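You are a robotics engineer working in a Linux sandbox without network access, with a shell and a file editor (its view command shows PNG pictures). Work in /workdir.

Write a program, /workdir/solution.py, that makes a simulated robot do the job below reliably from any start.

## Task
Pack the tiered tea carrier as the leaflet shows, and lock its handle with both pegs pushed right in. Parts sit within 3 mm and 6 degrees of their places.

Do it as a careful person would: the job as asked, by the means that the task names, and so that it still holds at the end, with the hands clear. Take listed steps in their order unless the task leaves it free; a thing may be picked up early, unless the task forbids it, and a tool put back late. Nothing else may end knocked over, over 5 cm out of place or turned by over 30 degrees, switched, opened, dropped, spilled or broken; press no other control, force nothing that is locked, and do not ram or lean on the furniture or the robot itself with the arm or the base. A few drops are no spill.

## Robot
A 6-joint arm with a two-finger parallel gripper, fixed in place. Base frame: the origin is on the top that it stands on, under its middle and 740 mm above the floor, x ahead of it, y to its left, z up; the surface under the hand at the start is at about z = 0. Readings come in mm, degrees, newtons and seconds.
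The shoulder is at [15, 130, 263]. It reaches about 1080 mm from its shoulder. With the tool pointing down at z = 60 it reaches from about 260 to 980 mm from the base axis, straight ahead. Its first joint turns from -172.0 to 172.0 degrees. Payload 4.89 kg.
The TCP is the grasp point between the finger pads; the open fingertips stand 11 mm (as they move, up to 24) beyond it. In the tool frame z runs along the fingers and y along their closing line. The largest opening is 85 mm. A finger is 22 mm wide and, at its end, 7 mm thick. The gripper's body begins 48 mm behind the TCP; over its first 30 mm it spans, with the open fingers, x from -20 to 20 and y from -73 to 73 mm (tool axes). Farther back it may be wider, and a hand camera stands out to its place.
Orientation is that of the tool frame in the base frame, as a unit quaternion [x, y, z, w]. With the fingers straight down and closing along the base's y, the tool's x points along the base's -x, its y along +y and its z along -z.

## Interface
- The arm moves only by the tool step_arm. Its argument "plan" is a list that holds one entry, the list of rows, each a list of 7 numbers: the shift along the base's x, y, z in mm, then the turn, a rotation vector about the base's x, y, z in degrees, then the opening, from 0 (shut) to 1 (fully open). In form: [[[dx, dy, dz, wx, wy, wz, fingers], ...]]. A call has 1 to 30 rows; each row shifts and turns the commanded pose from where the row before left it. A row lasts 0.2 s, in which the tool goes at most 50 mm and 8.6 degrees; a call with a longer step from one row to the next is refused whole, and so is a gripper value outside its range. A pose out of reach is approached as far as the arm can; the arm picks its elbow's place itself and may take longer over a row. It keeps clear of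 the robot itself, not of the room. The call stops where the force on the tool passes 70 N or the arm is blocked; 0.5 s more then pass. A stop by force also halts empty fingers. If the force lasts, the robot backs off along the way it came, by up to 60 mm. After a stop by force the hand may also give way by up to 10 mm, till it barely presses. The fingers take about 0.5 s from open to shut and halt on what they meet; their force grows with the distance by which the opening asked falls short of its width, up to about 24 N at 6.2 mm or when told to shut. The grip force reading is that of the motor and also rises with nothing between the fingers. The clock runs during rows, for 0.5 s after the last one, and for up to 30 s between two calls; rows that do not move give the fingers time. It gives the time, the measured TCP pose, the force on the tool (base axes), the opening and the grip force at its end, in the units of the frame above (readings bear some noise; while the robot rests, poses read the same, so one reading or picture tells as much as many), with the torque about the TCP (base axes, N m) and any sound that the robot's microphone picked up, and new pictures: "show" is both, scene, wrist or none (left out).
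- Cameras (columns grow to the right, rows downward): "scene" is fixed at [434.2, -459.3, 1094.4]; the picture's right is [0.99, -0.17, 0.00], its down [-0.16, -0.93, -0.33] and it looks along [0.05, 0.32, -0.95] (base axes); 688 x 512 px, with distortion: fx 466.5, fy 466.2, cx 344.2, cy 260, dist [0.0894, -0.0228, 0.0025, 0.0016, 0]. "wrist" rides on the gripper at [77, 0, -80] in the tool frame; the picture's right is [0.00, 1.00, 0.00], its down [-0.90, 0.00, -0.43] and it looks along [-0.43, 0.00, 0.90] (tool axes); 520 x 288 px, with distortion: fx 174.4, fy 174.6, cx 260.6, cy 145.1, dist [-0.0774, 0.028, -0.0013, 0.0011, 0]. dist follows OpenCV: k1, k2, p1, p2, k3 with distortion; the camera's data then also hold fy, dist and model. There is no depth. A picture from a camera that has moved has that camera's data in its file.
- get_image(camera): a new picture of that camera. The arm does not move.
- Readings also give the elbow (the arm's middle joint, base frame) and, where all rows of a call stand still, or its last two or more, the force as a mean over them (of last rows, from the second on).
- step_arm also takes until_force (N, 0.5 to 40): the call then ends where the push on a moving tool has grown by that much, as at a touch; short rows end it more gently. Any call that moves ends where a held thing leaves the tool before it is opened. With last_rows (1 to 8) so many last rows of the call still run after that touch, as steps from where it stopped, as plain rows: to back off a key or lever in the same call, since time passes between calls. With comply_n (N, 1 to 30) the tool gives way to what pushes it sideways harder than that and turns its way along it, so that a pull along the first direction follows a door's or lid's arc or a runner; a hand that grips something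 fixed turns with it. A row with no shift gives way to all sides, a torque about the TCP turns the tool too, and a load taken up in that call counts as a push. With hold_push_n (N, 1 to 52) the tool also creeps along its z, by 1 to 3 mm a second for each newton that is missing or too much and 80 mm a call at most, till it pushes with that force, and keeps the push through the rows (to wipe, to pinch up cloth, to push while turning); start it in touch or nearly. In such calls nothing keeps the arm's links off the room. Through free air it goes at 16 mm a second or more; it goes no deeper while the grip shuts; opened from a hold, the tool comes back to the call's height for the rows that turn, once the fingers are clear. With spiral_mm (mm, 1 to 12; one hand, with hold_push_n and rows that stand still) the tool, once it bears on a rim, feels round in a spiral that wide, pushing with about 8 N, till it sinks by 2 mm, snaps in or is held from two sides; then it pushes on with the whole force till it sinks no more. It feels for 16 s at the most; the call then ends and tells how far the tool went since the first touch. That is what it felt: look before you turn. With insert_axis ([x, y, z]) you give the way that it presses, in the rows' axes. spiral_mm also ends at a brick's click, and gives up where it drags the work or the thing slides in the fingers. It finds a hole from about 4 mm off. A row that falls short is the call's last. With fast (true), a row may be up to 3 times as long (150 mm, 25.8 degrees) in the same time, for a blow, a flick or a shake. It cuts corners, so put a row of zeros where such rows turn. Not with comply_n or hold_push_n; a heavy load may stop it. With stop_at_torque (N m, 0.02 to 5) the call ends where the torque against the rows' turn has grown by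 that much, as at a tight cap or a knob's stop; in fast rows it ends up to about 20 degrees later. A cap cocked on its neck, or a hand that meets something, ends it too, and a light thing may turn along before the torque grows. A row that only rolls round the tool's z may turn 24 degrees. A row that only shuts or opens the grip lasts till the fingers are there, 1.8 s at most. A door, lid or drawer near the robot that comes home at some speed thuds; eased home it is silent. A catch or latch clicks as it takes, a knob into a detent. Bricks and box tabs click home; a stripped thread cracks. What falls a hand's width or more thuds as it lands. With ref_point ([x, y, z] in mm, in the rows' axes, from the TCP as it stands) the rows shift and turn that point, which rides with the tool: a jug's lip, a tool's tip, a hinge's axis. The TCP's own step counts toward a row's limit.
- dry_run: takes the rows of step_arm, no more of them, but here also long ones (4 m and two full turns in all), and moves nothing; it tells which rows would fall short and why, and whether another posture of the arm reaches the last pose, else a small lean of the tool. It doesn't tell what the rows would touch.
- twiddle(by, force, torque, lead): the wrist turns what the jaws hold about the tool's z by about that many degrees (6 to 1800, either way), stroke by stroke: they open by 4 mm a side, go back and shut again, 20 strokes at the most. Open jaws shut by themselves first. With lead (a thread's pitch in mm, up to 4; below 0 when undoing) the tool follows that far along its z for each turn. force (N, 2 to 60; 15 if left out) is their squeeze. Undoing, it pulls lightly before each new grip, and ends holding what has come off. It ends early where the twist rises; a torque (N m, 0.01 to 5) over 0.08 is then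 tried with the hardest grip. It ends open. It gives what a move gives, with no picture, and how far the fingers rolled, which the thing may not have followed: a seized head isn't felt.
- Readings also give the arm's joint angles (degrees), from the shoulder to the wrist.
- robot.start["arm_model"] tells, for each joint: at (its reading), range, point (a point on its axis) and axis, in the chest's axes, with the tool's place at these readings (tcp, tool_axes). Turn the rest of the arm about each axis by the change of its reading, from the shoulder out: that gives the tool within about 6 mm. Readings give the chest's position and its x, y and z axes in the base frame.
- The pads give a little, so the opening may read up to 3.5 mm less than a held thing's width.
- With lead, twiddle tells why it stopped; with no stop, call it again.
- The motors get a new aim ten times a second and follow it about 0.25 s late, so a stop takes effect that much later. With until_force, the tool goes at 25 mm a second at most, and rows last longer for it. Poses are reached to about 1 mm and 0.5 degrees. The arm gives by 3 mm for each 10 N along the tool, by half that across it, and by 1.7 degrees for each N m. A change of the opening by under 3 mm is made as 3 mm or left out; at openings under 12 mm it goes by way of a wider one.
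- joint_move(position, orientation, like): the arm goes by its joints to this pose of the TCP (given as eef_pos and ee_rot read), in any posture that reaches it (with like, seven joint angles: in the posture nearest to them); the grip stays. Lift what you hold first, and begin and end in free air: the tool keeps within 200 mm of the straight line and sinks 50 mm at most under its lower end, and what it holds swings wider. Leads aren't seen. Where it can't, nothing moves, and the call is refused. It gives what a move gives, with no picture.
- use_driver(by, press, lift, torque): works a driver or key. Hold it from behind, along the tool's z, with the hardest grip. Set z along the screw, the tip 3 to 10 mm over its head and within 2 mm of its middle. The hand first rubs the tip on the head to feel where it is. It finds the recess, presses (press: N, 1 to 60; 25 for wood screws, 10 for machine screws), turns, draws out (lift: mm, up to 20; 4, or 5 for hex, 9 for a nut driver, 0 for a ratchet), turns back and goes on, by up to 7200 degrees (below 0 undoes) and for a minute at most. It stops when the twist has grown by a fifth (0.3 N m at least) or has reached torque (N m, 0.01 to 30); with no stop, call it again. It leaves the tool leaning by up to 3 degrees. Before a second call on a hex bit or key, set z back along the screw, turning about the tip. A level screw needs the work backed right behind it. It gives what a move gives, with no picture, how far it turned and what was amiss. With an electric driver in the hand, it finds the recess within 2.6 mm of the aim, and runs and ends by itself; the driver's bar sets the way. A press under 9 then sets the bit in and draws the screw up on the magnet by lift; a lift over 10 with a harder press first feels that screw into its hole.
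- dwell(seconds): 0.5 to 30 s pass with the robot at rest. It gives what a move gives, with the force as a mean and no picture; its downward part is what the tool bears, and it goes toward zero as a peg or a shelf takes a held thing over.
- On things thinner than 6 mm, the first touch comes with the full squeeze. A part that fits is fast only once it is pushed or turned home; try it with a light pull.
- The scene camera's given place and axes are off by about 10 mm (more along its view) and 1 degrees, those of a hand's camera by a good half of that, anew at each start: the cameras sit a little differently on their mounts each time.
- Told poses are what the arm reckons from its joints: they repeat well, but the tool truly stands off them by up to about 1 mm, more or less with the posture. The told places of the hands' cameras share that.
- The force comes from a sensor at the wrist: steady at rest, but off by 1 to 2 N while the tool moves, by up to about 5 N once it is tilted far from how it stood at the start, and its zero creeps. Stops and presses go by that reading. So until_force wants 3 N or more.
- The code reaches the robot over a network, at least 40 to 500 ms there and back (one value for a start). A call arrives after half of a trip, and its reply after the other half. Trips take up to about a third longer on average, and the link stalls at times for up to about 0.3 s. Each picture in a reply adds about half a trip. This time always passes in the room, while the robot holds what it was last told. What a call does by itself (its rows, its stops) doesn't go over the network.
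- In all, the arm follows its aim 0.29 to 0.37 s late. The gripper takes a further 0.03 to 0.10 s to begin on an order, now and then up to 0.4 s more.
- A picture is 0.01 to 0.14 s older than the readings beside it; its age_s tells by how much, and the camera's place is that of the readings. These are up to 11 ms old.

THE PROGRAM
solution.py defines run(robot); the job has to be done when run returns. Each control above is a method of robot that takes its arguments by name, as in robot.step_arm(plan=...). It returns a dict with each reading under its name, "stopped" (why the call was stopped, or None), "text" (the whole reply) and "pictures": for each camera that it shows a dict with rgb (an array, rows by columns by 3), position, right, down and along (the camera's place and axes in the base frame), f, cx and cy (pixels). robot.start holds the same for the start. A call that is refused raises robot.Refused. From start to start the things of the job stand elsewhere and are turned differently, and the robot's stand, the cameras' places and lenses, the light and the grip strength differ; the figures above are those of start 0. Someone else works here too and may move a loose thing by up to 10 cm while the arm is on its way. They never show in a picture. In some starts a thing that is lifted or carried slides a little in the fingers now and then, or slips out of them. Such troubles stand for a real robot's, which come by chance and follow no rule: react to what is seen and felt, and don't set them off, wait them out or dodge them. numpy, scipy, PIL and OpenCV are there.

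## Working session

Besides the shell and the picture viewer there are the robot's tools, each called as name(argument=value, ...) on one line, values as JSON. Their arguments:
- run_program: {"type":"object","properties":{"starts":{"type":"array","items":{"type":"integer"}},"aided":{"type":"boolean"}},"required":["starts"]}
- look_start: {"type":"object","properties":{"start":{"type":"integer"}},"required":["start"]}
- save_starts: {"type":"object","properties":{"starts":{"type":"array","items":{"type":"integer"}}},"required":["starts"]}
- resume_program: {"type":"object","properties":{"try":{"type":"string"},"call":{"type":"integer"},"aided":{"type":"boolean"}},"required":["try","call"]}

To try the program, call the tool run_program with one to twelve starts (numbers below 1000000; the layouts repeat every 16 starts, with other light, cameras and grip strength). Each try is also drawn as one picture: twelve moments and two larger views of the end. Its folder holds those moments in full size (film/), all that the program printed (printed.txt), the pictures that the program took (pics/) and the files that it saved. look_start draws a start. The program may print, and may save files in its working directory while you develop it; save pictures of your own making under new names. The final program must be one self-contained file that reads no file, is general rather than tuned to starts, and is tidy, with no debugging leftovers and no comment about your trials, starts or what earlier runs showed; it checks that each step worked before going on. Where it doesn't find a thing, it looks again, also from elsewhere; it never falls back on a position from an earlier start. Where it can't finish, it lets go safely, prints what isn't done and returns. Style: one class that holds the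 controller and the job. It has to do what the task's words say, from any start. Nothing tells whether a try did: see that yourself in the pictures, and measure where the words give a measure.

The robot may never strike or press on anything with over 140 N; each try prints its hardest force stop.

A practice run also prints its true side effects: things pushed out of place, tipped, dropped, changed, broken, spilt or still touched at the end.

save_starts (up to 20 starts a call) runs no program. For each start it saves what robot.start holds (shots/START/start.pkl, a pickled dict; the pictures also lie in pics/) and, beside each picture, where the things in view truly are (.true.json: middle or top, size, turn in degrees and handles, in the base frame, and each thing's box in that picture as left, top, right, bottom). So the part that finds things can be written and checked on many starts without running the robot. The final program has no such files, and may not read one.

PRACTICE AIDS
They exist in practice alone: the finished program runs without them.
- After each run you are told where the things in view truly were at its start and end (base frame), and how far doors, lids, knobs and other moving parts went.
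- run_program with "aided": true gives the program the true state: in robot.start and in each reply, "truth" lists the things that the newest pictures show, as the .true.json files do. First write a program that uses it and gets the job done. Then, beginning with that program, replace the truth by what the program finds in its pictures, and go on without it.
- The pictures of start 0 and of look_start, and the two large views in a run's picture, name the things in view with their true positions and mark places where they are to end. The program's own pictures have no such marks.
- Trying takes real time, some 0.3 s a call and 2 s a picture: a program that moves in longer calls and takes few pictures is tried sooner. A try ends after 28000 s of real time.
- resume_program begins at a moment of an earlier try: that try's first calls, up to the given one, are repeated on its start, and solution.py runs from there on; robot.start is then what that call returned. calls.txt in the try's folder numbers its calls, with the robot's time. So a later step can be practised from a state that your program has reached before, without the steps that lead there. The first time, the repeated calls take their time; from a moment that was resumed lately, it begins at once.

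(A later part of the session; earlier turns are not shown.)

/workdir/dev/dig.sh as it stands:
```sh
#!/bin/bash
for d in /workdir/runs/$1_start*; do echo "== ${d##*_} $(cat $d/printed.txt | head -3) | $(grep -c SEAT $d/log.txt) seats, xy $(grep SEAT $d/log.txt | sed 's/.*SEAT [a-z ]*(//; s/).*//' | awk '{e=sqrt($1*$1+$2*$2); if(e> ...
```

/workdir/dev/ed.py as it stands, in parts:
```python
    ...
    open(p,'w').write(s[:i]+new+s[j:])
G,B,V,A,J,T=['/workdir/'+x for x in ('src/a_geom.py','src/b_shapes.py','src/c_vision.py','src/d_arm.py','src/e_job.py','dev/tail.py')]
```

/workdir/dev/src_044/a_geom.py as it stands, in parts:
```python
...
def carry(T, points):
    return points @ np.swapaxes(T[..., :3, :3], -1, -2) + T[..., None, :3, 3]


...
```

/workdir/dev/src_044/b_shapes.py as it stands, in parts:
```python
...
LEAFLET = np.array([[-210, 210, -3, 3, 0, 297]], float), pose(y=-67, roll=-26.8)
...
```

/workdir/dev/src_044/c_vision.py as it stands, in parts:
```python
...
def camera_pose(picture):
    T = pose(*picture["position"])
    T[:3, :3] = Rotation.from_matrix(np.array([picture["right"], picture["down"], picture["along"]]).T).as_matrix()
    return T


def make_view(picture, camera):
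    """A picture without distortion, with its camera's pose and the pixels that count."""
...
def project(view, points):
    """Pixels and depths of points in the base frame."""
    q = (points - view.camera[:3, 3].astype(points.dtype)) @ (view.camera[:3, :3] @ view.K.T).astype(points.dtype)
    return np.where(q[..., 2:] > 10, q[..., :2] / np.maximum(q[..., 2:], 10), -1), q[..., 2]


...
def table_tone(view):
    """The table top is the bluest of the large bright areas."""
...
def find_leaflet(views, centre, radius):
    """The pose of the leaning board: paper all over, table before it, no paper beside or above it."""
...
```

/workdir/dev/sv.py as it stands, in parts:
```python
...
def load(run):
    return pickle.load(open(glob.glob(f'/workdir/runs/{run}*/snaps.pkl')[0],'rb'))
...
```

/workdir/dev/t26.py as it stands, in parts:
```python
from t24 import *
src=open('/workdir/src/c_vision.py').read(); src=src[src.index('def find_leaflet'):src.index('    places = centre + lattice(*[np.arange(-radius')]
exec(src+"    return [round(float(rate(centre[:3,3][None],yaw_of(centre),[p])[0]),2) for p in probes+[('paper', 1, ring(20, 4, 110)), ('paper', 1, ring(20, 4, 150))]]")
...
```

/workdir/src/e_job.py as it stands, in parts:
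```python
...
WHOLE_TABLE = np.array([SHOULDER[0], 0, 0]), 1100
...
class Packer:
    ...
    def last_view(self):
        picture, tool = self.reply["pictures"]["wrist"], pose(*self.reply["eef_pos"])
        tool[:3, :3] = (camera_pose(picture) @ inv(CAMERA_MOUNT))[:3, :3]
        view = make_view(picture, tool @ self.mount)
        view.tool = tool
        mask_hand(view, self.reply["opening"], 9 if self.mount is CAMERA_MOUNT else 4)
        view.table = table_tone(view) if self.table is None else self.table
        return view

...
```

run_program(starts=[100,101,102,103,104,105,106,107,108,109,110,111])

```text
start 100: the program ran to its end; ended at 636 s after 238 calls; force stops 0; side effects: none; picture: runs/047_start100/film.png
truly, at the start (base frame, mm): carrier frame middle [543.0, 62.0, 84.0], turned 145.0 degrees; caddy tier middle [351.0, 172.0, 26.0], turned -109.0 degrees; green tea caddy middle [231.0, 262.0, 17.0], turned -46.0 degrees; yellow tea caddy middle [196.0, 378.0, 17.0], turned -78.0 degrees; cup tier middle [248.0, -25.0, 26.0], turned -29.0 degrees; tasting cup middle [639.0, -411.0, 17.0], turned -139.0 degrees; tasting cup middle [766.0, -393.0, 17.0], turned -90.0 degrees; tasting cup middle [824.0, -341.0, 17.0], turned 43.0 degrees; carrier lid middle [685.0, -106.0, 16.0], turned 85.0 degrees; carrier handle middle [389.0, -279.0, 26.0], turned 127.0 degrees; locking peg middle [554.0, -251.0, 10.0], turned 178.0 degrees; locking peg middle [617.0, -335.0, 10.0], turned -8.0 degrees
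truly, at the end (base frame, mm): carrier frame middle [543.0, 62.0, 84.0], turned 145.0 degrees; caddy tier middle [543.0, 62.0, 39.0], turned 145.0 degrees; cup tier middle [544.0, 62.0, 85.0], turned -35.0 degrees; carrier lid middle [544.0, 62.0, 121.0], turned 145.0 degrees; carrier handle middle [543.0, 62.0, 165.0], turned 145.0 degrees; locking peg middle [616.0, 11.0, 161.0], turned -35.0 degrees; locking peg middle [470.0, 113.0, 161.0], turned 145.0 degrees

start 101: the program ran to its end; ended at 655 s after 245 calls; force stops 0; side effects: none; picture: runs/047_start101/film.png
truly, at the start (base frame, mm): carrier frame middle [587.0, -134.0, 84.0], turned 56.0 degrees; caddy tier middle [526.0, 83.0, 26.0], turned -37.0 degrees; green tea caddy middle [398.0, 180.0, 17.0], turned 97.0 degrees; cup tier middle [318.0, -71.0, 26.0], turned -45.0 degrees; tasting cup middle [794.0, -316.0, 17.0], turned -103.0 degrees; tasting cup middle [826.0, -513.0, 17.0], turned -115.0 degrees; tasting cup middle [941.0, -426.0, 17.0], turned -158.0 degrees; carrier lid middle [623.0, -417.0, 16.0], turned 148.0 degrees; carrier handle middle [353.0, -367.0, 26.0], turned 145.0 degrees; locking peg middle [516.0, -289.0, 10.0], turned 34.0 degrees; locking peg middle [672.0, -300.0, 10.0], turned 138.0 degrees
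truly, at the end (base frame, mm): carrier frame middle [587.0, -135.0, 84.0], turned 56.0 degrees; caddy tier middle [587.0, -136.0, 39.0], turned -124.0 degrees; cup tier middle [587.0, -135.0, 85.0], turned 56.0 degrees; carrier lid middle [587.0, -135.0, 121.0], turned 56.0 degrees; carrier handle middle [586.0, -135.0, 165.0], turned -124.0 degrees; locking peg middle [538.0, -209.0, 161.0], turned -124.0 degrees; locking peg middle [636.0, -62.0, 161.0], turned 56.0 degrees

start 102: the program ran to its end; ended at 1031 s after 360 calls; force stops 0; side effects: none; picture: runs/047_start102/film.png
truly, at the start (base frame, mm): carrier frame middle [473.0, 367.0, 84.0], turned 83.0 degrees; caddy tier middle [244.0, 446.0, 26.0], turned -174.0 degrees; green tea caddy middle [124.0, 200.0, 17.0], turned 142.0 degrees; yellow tea caddy middle [67.0, 375.0, 17.0], turned -99.0 degrees; cup tier middle [279.0, 215.0, 26.0], turned -14.0 degrees; tasting cup middle [894.0, 280.0, 17.0], turned 61.0 degrees; tasting cup middle [949.0, 419.0, 17.0], turned 121.0 degrees; tasting cup middle [704.0, 191.0, 17.0], turned -18.0 degrees; carrier lid middle [736.0, 362.0, 16.0], turned -156.0 degrees; carrier handle middle [568.0, 154.0, 26.0], turned 137.0 degrees; locking peg middle [596.0, 395.0, 10.0], turned -76.0 degrees; locking peg middle [786.0, 241.0, 10.0], turned -86.0 degrees
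truly, at the end (base frame, mm): carrier frame middle [474.0, 370.0, 84.0], turned 83.0 degrees; caddy tier middle [473.0, 370.0, 39.0], turned -97.0 degrees; cup tier middle [473.0, 370.0, 85.0], turned -97.0 degrees; carrier lid middle [473.0, 370.0, 121.0], turned 83.0 degrees; carrier handle middle [474.0, 370.0, 165.0], turned 83.0 degrees; locking peg middle [484.0, 458.0, 161.0], turned 83.0 degrees; locking peg middle [463.0, 282.0, 161.0], turned -97.0 degrees; tea carrier leaflet middle [805.0, 637.0, 133.0], turned -5.0 degrees

start 103: the program ran to its end; ended at 632 s after 233 calls; force stops 0; side effects: none; picture: runs/047_start103/film.png
truly, at the start (base frame, mm): carrier frame middle [454.0, -368.0, 84.0], turned -161.0 degrees; caddy tier middle [466.0, -166.0, 26.0], turned -82.0 degrees; green tea caddy middle [2.0, -381.0, 17.0], turned 154.0 degrees; yellow tea caddy middle [326.0, -173.0, 17.0], turned 177.0 degrees; cup tier middle [212.0, -228.0, 26.0], turned -87.0 degrees; tasting cup middle [296.0, -954.0, 17.0], turned 171.0 degrees; tasting cup middle [105.0, -877.0, 17.0], turned -33.0 degrees; tasting cup middle [12.0, -676.0, 17.0], turned 92.0 degrees; carrier lid middle [318.0, -625.0, 16.0], turned -7.0 degrees; carrier handle middle [118.0, -459.0, 26.0], turned -111.0 degrees; locking peg middle [244.0, -510.0, 10.0], turned 120.0 degrees; locking peg middle [285.0, -738.0, 10.0], turned 83.0 degrees
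truly, at the end (base frame, mm): carrier frame middle [454.0, -368.0, 84.0], turned -161.0 degrees; caddy tier middle [454.0, -368.0, 39.0], turned 19.0 degrees; cup tier middle [453.0, -368.0, 85.0], turned 19.0 degrees; carrier lid middle [453.0, -368.0, 121.0], turned 19.0 degrees; carrier handle middle [453.0, -367.0, 165.0], turned -161.0 degrees; locking peg middle [370.0, -397.0, 161.0], turned -161.0 degrees; locking peg middle [537.0, -339.0, 161.0], turned 19.0 degrees

start 104: the program ran to its end; ended at 599 s after 230 calls; force stops 0; side effects: none; picture: runs/047_start104/film.png
truly, at the start (base frame, mm): carrier frame middle [497.0, 329.0, 84.0], turned -140.0 degrees; caddy tier middle [210.0, 520.0, 26.0], turned -119.0 degrees; green tea caddy middle [61.0, 342.0, 17.0], turned -7.0 degrees; yellow tea caddy middle [61.0, 465.0, 17.0], turned -73.0 degrees; cup tier middle [229.0, 228.0, 26.0], turned -23.0 degrees; tasting cup middle [812.0, 146.0, 17.0], turned -125.0 degrees; tasting cup middle [880.0, 295.0, 17.0], turned 162.0 degrees; tasting cup middle [563.0, 69.0, 17.0], turned -153.0 degrees; carrier lid middle [718.0, 331.0, 16.0], turned -93.0 degrees; carrier handle middle [391.0, 74.0, 26.0], turned 12.0 degrees; locking peg middle [624.0, 191.0, 10.0], turned -174.0 degrees; locking peg middle [736.0, 133.0, 10.0], turned -61.0 degrees
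truly, at the end (base frame, mm): carrier frame middle [499.0, 330.0, 84.0], turned -140.0 degrees; caddy tier middle [499.0, 329.0, 39.0], turned -140.0 degrees; cup tier middle [499.0, 329.0, 85.0], turned 40.0 degrees; carrier lid middle [498.0, 329.0, 121.0], turned -140.0 degrees; carrier handle middle [498.0, 330.0, 165.0], turned 40.0 degrees; locking peg middle [430.0, 273.0, 161.0], turned -140.0 degrees; locking peg middle [567.0, 386.0, 161.0], turned 40.0 degrees; tea carrier leaflet middle [629.0, 627.0, 133.0], turned -3.0 degrees

start 105: the program ran to its end; ended at 968 s after 376 calls; force stops 0; side effects: none; picture: runs/047_start105/film.png
truly, at the start (base frame, mm): carrier frame middle [701.0, -173.0, 84.0], turned -54.0 degrees; caddy tier middle [566.0, 44.0, 26.0], turned -12.0 degrees; green tea caddy middle [289.0, 133.0, 17.0], turned -165.0 degrees; yellow tea caddy middle [422.0, 186.0, 17.0], turned 63.0 degrees; cup tier middle [249.0, -52.0, 26.0], turned -27.0 degrees; tasting cup middle [500.0, -305.0, 17.0], turned 56.0 degrees; tasting cup middle [913.0, -482.0, 17.0], turned 102.0 degrees; tasting cup middle [548.0, -468.0, 17.0], turned 17.0 degrees; carrier lid middle [828.0, -355.0, 16.0], turned -124.0 degrees; carrier handle middle [376.0, -377.0, 26.0], turned 151.0 degrees; locking peg middle [550.0, -189.0, 10.0], turned -132.0 degrees; locking peg middle [653.0, -470.0, 10.0], turned 22.0 degrees
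truly, at the end (base frame, mm): carrier frame middle [701.0, -173.0, 84.0], turned -54.0 degrees; caddy tier middle [701.0, -173.0, 39.0], turned -54.0 degrees; cup tier middle [701.0, -174.0, 85.0], turned -54.0 degrees; carrier lid middle [701.0, -174.0, 121.0], turned -55.0 degrees; carrier handle middle [701.0, -173.0, 165.0], turned 126.0 degrees; locking peg middle [649.0, -101.0, 161.0], turned 126.0 degrees; locking peg middle [752.0, -245.0, 161.0], turned -54.0 degrees; tea carrier leaflet middle [950.0, -112.0, 133.0], turned -43.0 degrees

start 106: the program ran to its end; ended at 673 s after 249 calls; force stops 0; side effects: none; picture: runs/047_start106/film.png
truly, at the start (base frame, mm): carrier frame middle [657.0, 384.0, 84.0], turned 85.0 degrees; caddy tier middle [303.0, 432.0, 26.0], turned -130.0 degrees; green tea caddy middle [-6.0, 252.0, 17.0], turned -24.0 degrees; yellow tea caddy middle [33.0, 354.0, 17.0], turned 132.0 degrees; cup tier middle [206.0, 172.0, 26.0], turned -25.0 degrees; tasting cup middle [871.0, 12.0, 17.0], turned 20.0 degrees; tasting cup middle [853.0, 318.0, 17.0], turned -140.0 degrees; tasting cup middle [910.0, 200.0, 17.0], turned -65.0 degrees; carrier lid middle [671.0, 36.0, 16.0], turned -162.0 degrees; carrier handle middle [479.0, 149.0, 26.0], turned 76.0 degrees; locking peg middle [635.0, 178.0, 10.0], turned -100.0 degrees; locking peg middle [791.0, 281.0, 10.0], turned 59.0 degrees
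truly, at the end (base frame, mm): carrier frame middle [657.0, 384.0, 84.0], turned 85.0 degrees; caddy tier middle [657.0, 385.0, 39.0], turned -95.0 degrees; cup tier middle [657.0, 385.0, 85.0], turned 85.0 degrees; carrier lid middle [657.0, 384.0, 121.0], turned 85.0 degrees; carrier handle middle [657.0, 384.0, 165.0], turned 86.0 degrees; locking peg middle [650.0, 296.0, 161.0], turned -95.0 degrees; locking peg middle [664.0, 472.0, 161.0], turned 85.0 degrees; tea carrier leaflet middle [749.0, 611.0, 133.0], turned 1.0 degrees

start 107: the program ran to its end; ended at 641 s after 244 calls; force stops 0; side effects: none; picture: runs/047_start107/film.png
truly, at the start (base frame, mm): carrier frame middle [378.0, 370.0, 84.0], turned 98.0 degrees; caddy tier middle [150.0, 360.0, 26.0], turned 2.0 degrees; green tea caddy middle [-45.0, 277.0, 17.0], turned 85.0 degrees; yellow tea caddy middle [301.0, 548.0, 17.0], turned 138.0 degrees; cup tier middle [124.0, 194.0, 26.0], turned 17.0 degrees; tasting cup middle [557.0, -19.0, 17.0], turned -173.0 degrees; tasting cup middle [871.0, 255.0, 17.0], turned 61.0 degrees; tasting cup middle [508.0, 236.0, 17.0], turned 177.0 degrees; carrier lid middle [808.0, 412.0, 16.0], turned -103.0 degrees; carrier handle middle [366.0, 101.0, 26.0], turned 126.0 degrees; locking peg middle [573.0, 265.0, 10.0], turned 178.0 degrees; locking peg middle [645.0, 353.0, 10.0], turned -30.0 degrees
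truly, at the end (base frame, mm): carrier frame middle [377.0, 370.0, 84.0], turned 98.0 degrees; caddy tier middle [378.0, 370.0, 39.0], turned 98.0 degrees; cup tier middle [378.0, 370.0, 85.0], turned -82.0 degrees; carrier lid middle [378.0, 370.0, 121.0], turned -82.0 degrees; carrier handle middle [377.0, 370.0, 165.0], turned 98.0 degrees; locking peg middle [390.0, 283.0, 161.0], turned -82.0 degrees; locking peg middle [364.0, 458.0, 161.0], turned 98.0 degrees; tea carrier leaflet middle [647.0, 638.0, 133.0], turned -1.0 degrees

start 108: the program ran to its end; ended at 1049 s after 377 calls; force stops 0; side effects: none; picture: runs/047_start108/film.png
truly, at the start (base frame, mm): carrier frame middle [428.0, -41.0, 84.0], turned -26.0 degrees; caddy tier middle [473.0, 290.0, 26.0], turned -118.0 degrees; yellow tea caddy middle [262.0, 321.0, 17.0], turned 43.0 degrees; cup tier middle [256.0, 94.0, 26.0], turned -32.0 degrees; tasting cup middle [636.0, -320.0, 17.0], turned 27.0 degrees; tasting cup middle [791.0, -181.0, 17.0], turned -87.0 degrees; tasting cup middle [802.0, -339.0, 17.0], turned -3.0 degrees; carrier lid middle [647.0, -101.0, 16.0], turned 49.0 degrees; carrier handle middle [298.0, -189.0, 26.0], turned -14.0 degrees; locking peg middle [422.0, -270.0, 10.0], turned 56.0 degrees; locking peg middle [698.0, -238.0, 10.0], turned 156.0 degrees; tea carrier leaflet middle [851.0, 7.0, 133.0], turned -48.0 degrees
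truly, at the end (base frame, mm): carrier frame middle [456.0, 41.0, 84.0], turned -27.0 degrees; caddy tier middle [456.0, 41.0, 39.0], turned 154.0 degrees; cup tier middle [456.0, 41.0, 85.0], turned -26.0 degrees; carrier lid middle [456.0, 41.0, 121.0], turned -27.0 degrees; carrier handle middle [456.0, 41.0, 165.0], turned -27.0 degrees; locking peg middle [377.0, 80.0, 161.0], turned 153.0 degrees; locking peg middle [535.0, 1.0, 161.0], turned -27.0 degrees

start 109: the program ran to its end; ended at 604 s after 231 calls; force stops 0; side effects: none; picture: runs/047_start109/film.png
truly, at the start (base frame, mm): carrier frame middle [467.0, -342.0, 84.0], turned -95.0 degrees; caddy tier middle [656.0, -527.0, 26.0], turned -60.0 degrees; green tea caddy middle [821.0, -413.0, 17.0], turned 68.0 degrees; yellow tea caddy middle [940.0, -292.0, 17.0], turned 61.0 degrees; cup tier middle [743.0, -191.0, 26.0], turned -171.0 degrees; tasting cup middle [350.0, -196.0, 17.0], turned 61.0 degrees; tasting cup middle [131.0, -292.0, 17.0], turned 116.0 degrees; tasting cup middle [249.0, -384.0, 17.0], turned -86.0 degrees; carrier lid middle [293.0, -59.0, 16.0], turned 179.0 degrees; carrier handle middle [509.0, -132.0, 26.0], turned 24.0 degrees; locking peg middle [359.0, -332.0, 10.0], turned 106.0 degrees; locking peg middle [269.0, -325.0, 10.0], turned 77.0 degrees
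truly, at the end (base frame, mm): carrier frame middle [467.0, -342.0, 84.0], turned -95.0 degrees; caddy tier middle [467.0, -342.0, 39.0], turned -95.0 degrees; cup tier middle [467.0, -342.0, 85.0], turned 85.0 degrees; carrier lid middle [466.0, -342.0, 121.0], turned -95.0 degrees; carrier handle middle [467.0, -342.0, 165.0], turned -95.0 degrees; locking peg middle [474.0, -254.0, 161.0], turned 85.0 degrees; locking peg middle [459.0, -431.0, 161.0], turned -95.0 degrees

start 110: the program ran to its end; ended at 684 s after 237 calls; force stops 0; side effects: none; picture: runs/047_start110/film.png
truly, at the start (base frame, mm): carrier frame middle [514.0, 9.0, 84.0], turned -160.0 degrees; caddy tier middle [400.0, 208.0, 26.0], turned -9.0 degrees; green tea caddy middle [241.0, -113.0, 17.0], turned -2.0 degrees; yellow tea caddy middle [228.0, 290.0, 17.0], turned 164.0 degrees; cup tier middle [231.0, 77.0, 26.0], turned -51.0 degrees; tasting cup middle [816.0, -241.0, 17.0], turned -61.0 degrees; tasting cup middle [705.0, -436.0, 17.0], turned -153.0 degrees; tasting cup middle [842.0, -436.0, 17.0], turned 40.0 degrees; carrier lid middle [660.0, -127.0, 16.0], turned -158.0 degrees; carrier handle middle [329.0, -205.0, 26.0], turned 38.0 degrees; locking peg middle [412.0, -312.0, 10.0], turned 104.0 degrees; locking peg middle [566.0, -401.0, 10.0], turned -167.0 degrees
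truly, at the end (base frame, mm): carrier frame middle [515.0, 10.0, 84.0], turned -160.0 degrees; caddy tier middle [514.0, 10.0, 39.0], turned -160.0 degrees; cup tier middle [514.0, 9.0, 85.0], turned 20.0 degrees; carrier lid middle [513.0, 9.0, 121.0], turned -160.0 degrees; carrier handle middle [515.0, 10.0, 165.0], turned -160.0 degrees; locking peg middle [431.0, -20.0, 161.0], turned -160.0 degrees; locking peg middle [598.0, 39.0, 161.0], turned 20.0 degrees; tea carrier leaflet middle [930.0, -56.0, 133.0], turned -42.0 degrees

start 111: the program ran to its end; ended at 738 s after 271 calls; force stops 0; side effects: none; picture: runs/047_start111/film.png
truly, at the start (base frame, mm): carrier frame middle [434.0, 299.0, 84.0], turned -34.0 degrees; caddy tier middle [197.0, 303.0, 26.0], turned -3.0 degrees; yellow tea caddy middle [163.0, 418.0, 17.0], turned 12.0 degrees; cup tier middle [202.0, 102.0, 26.0], turned -10.0 degrees; tasting cup middle [600.0, 36.0, 17.0], turned 164.0 degrees; tasting cup middle [949.0, 107.0, 17.0], turned 38.0 degrees; tasting cup middle [538.0, 443.0, 17.0], turned 176.0 degrees; carrier lid middle [737.0, 256.0, 16.0], turned -162.0 degrees; carrier handle middle [428.0, 46.0, 26.0], turned 2.0 degrees; locking peg middle [590.0, 199.0, 10.0], turned -137.0 degrees; locking peg middle [844.0, 102.0, 10.0], turned 151.0 degrees; tea carrier leaflet middle [616.0, 593.0, 133.0], turned -3.0 degrees
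truly, at the end (base frame, mm): carrier frame middle [433.0, 299.0, 84.0], turned -34.0 degrees; caddy tier middle [433.0, 299.0, 39.0], turned 146.0 degrees; cup tier middle [433.0, 299.0, 85.0], turned 146.0 degrees; carrier lid middle [433.0, 298.0, 121.0], turned -34.0 degrees; carrier handle middle [433.0, 299.0, 165.0], turned -33.0 degrees; locking peg middle [507.0, 250.0, 161.0], turned -34.0 degrees; locking peg middle [359.0, 347.0, 161.0], turned 146.0 degrees; tea carrier leaflet middle [616.0, 593.0, 133.0], turned -3.0 degrees
```

```bash
cd /workdir; dev/dig.sh 047
```

```text
== start100  | 9 seats, xy 1.6 z 0.4 | 14.1 -0.3 14.5 0.2  | 
== start101  | 9 seats, xy 0.9 z 1.0 | 15.6 0.9 12.9 0.7  | 
== start102  | 9 seats, xy 1.2 z 0.0 | 13.7 1.2 0.8 13.4 0.3  | [198]  the peg slipped;
== start103  | 9 seats, xy 1.0 z 0.5 | 13.3 0.6 14.7 0.9  | 
== start104  | 9 seats, xy 1.2 z 1.0 | 12.9 -0.9 15.4 -0.1  | 
== start105  | 9 seats, xy 1.2 z 0.5 | 14.8 0.0 15.1 0.6  | [190]  the peg slipped;
== start106  | 9 seats, xy 1.0 z 0.7 | 13.3 0.7 15.3 0.4  | 
== start107  | 9 seats, xy 1.0 z 0.4 | 13.8 0.6 15.0 0.8  | 
== start108  | 9 seats, xy 1.5 z 0.4 | 13.5 -0.7 14.9 0.5  | [35]  the carrier has been moved;[58]  the green caddy slipped;[159]  the yellow caddy slipped;[186]  the yellow caddy slipped;
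== start109  | 9 seats, xy 1.7 z 1.2 | 13.4 0.7 12.7 0.2  | 
== start110  | 9 seats, xy 1.3 z 2.1 | 14.9 0.5 13.5 -0.2  | 
== start111  | 9 seats, xy 0.9 z 0.2 | 14.6 0.7 13.6 -0.0  | [171]  the lid slipped;
```

```bash
cd /workdir; ls pics v | head -80
```

```text
pics:

v:
a.png
b.png
c.png
lay.png
leaf0.png
sc0.png
sc1.png
sc2.png
sc3.png
```

View /workdir/runs/047_start108/film.png

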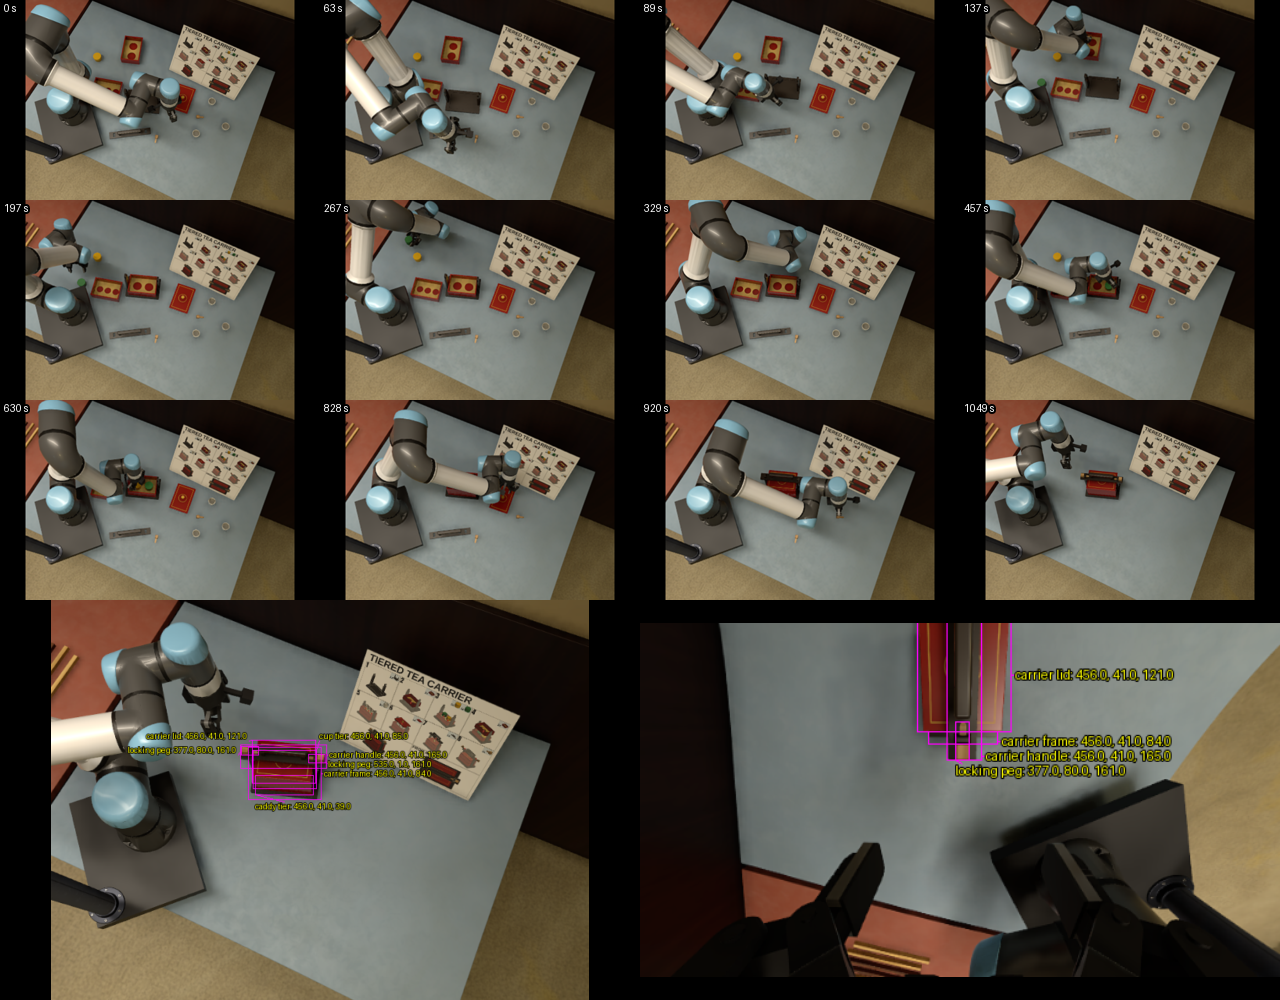

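View /workdir/v/leaf0.png

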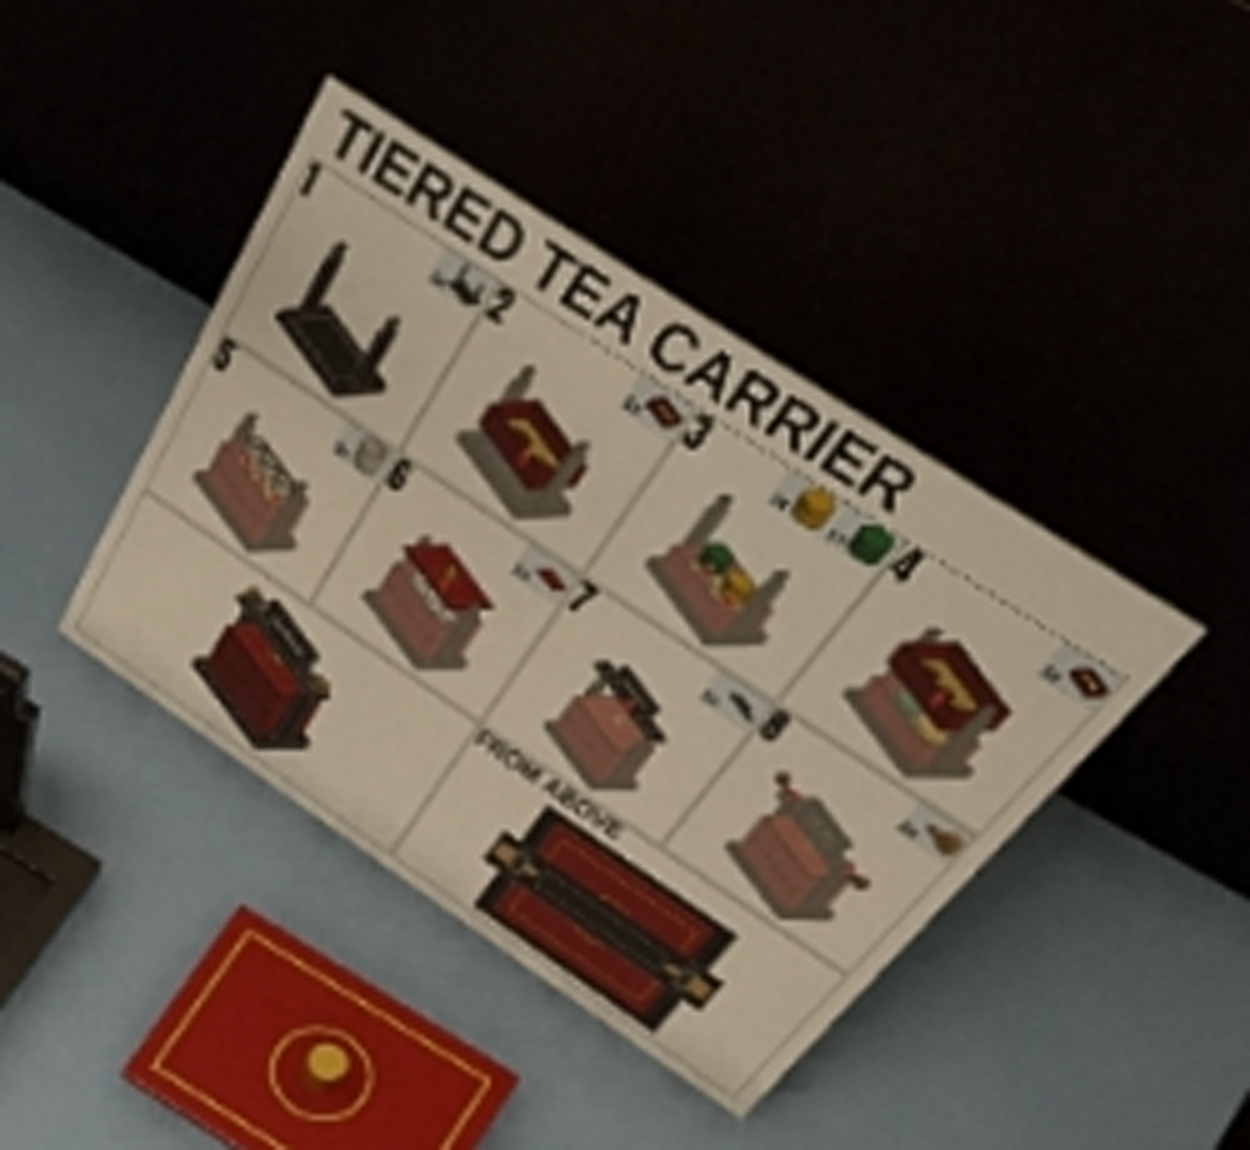

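```bash
cd /workdir; ls shots | sort -n | tr '\n' ' '; ls shots/0 shots/0/pics; python3 - <<'E'
import json,glob
f=sorted(glob.glob('shots/0/pics/*scene*.true.json'))
print(f); d=json.load(open(f[0])); print(type(d)); 
for t in (d if isinstance(d,list) else d.get('things',d)):
    if 'leaf' in str(t): print(t)
E
```

```text
0 1 2 3 4 5 6 7 8 9 10 11 12 13 14 15 16 17 18 19 20 21 22 23 24 25 26 27 28 29 30 31 shots/0:
pics
start.pkl

shots/0/pics:
000_scene.json
000_scene.png
000_scene.true.json
000_wrist.json
000_wrist.png
000_wrist.true.json
['shots/0/pics/000_scene.true.json']
<class 'dict'>
```

```bash
cd /workdir; python3 - <<'E'
import pickle,numpy as np,cv2
src=''.join(open(f'src/{n}.py').read() for n in ('a_geom','b_shapes','c_vision','d_arm','e_job'))
exec(src)
tiles=[]
for s in range(16):
    best=None
    for k in (s,s+16):
        p=pickle.load(open(f'shots/{k}/start.pkl','rb'))['pictures']['scene']
        v=make_view(p,camera_pose(p)); v.table=table_tone(v)
        T=find_leaflet([v],WHOLE_TABLE[0],1300)
        if T is None: continue
        W,H=420,297
        xs,zs=np.meshgrid(np.linspace(-210,210,W),np.linspace(297,0,H))
        P=carry(T@LEAFLET[1],np.c_[xs.ravel(),0*xs.ravel(),zs.ravel()])
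        uv=project(v,P)[0].reshape(H,W,2).astype(np.float32)
        im=cv2.remap(v.rgb,uv[...,0],uv[...,1],cv2.INTER_CUBIC)
        im=(im*235/np.percentile(im,90)).clip(0,255).astype(np.uint8)
        sc=cv2.Laplacian(im,cv2.CV_32F).var()
        if best is None or sc>best[0]: best=(sc,im)
    im=best[1] if best else np.zeros((297,420,3),np.uint8)
    im=np.ascontiguousarray(im[...,::-1]); cv2.putText(im,str(s),(380,20),0,0.7,(255,0,0),2); tiles.append(im)
cv2.imwrite('v/leafs.png',np.vstack([np.hstack(tiles[i:i+4]) for i in range(0,16,4)]))
E
```

```text
(no output)
```

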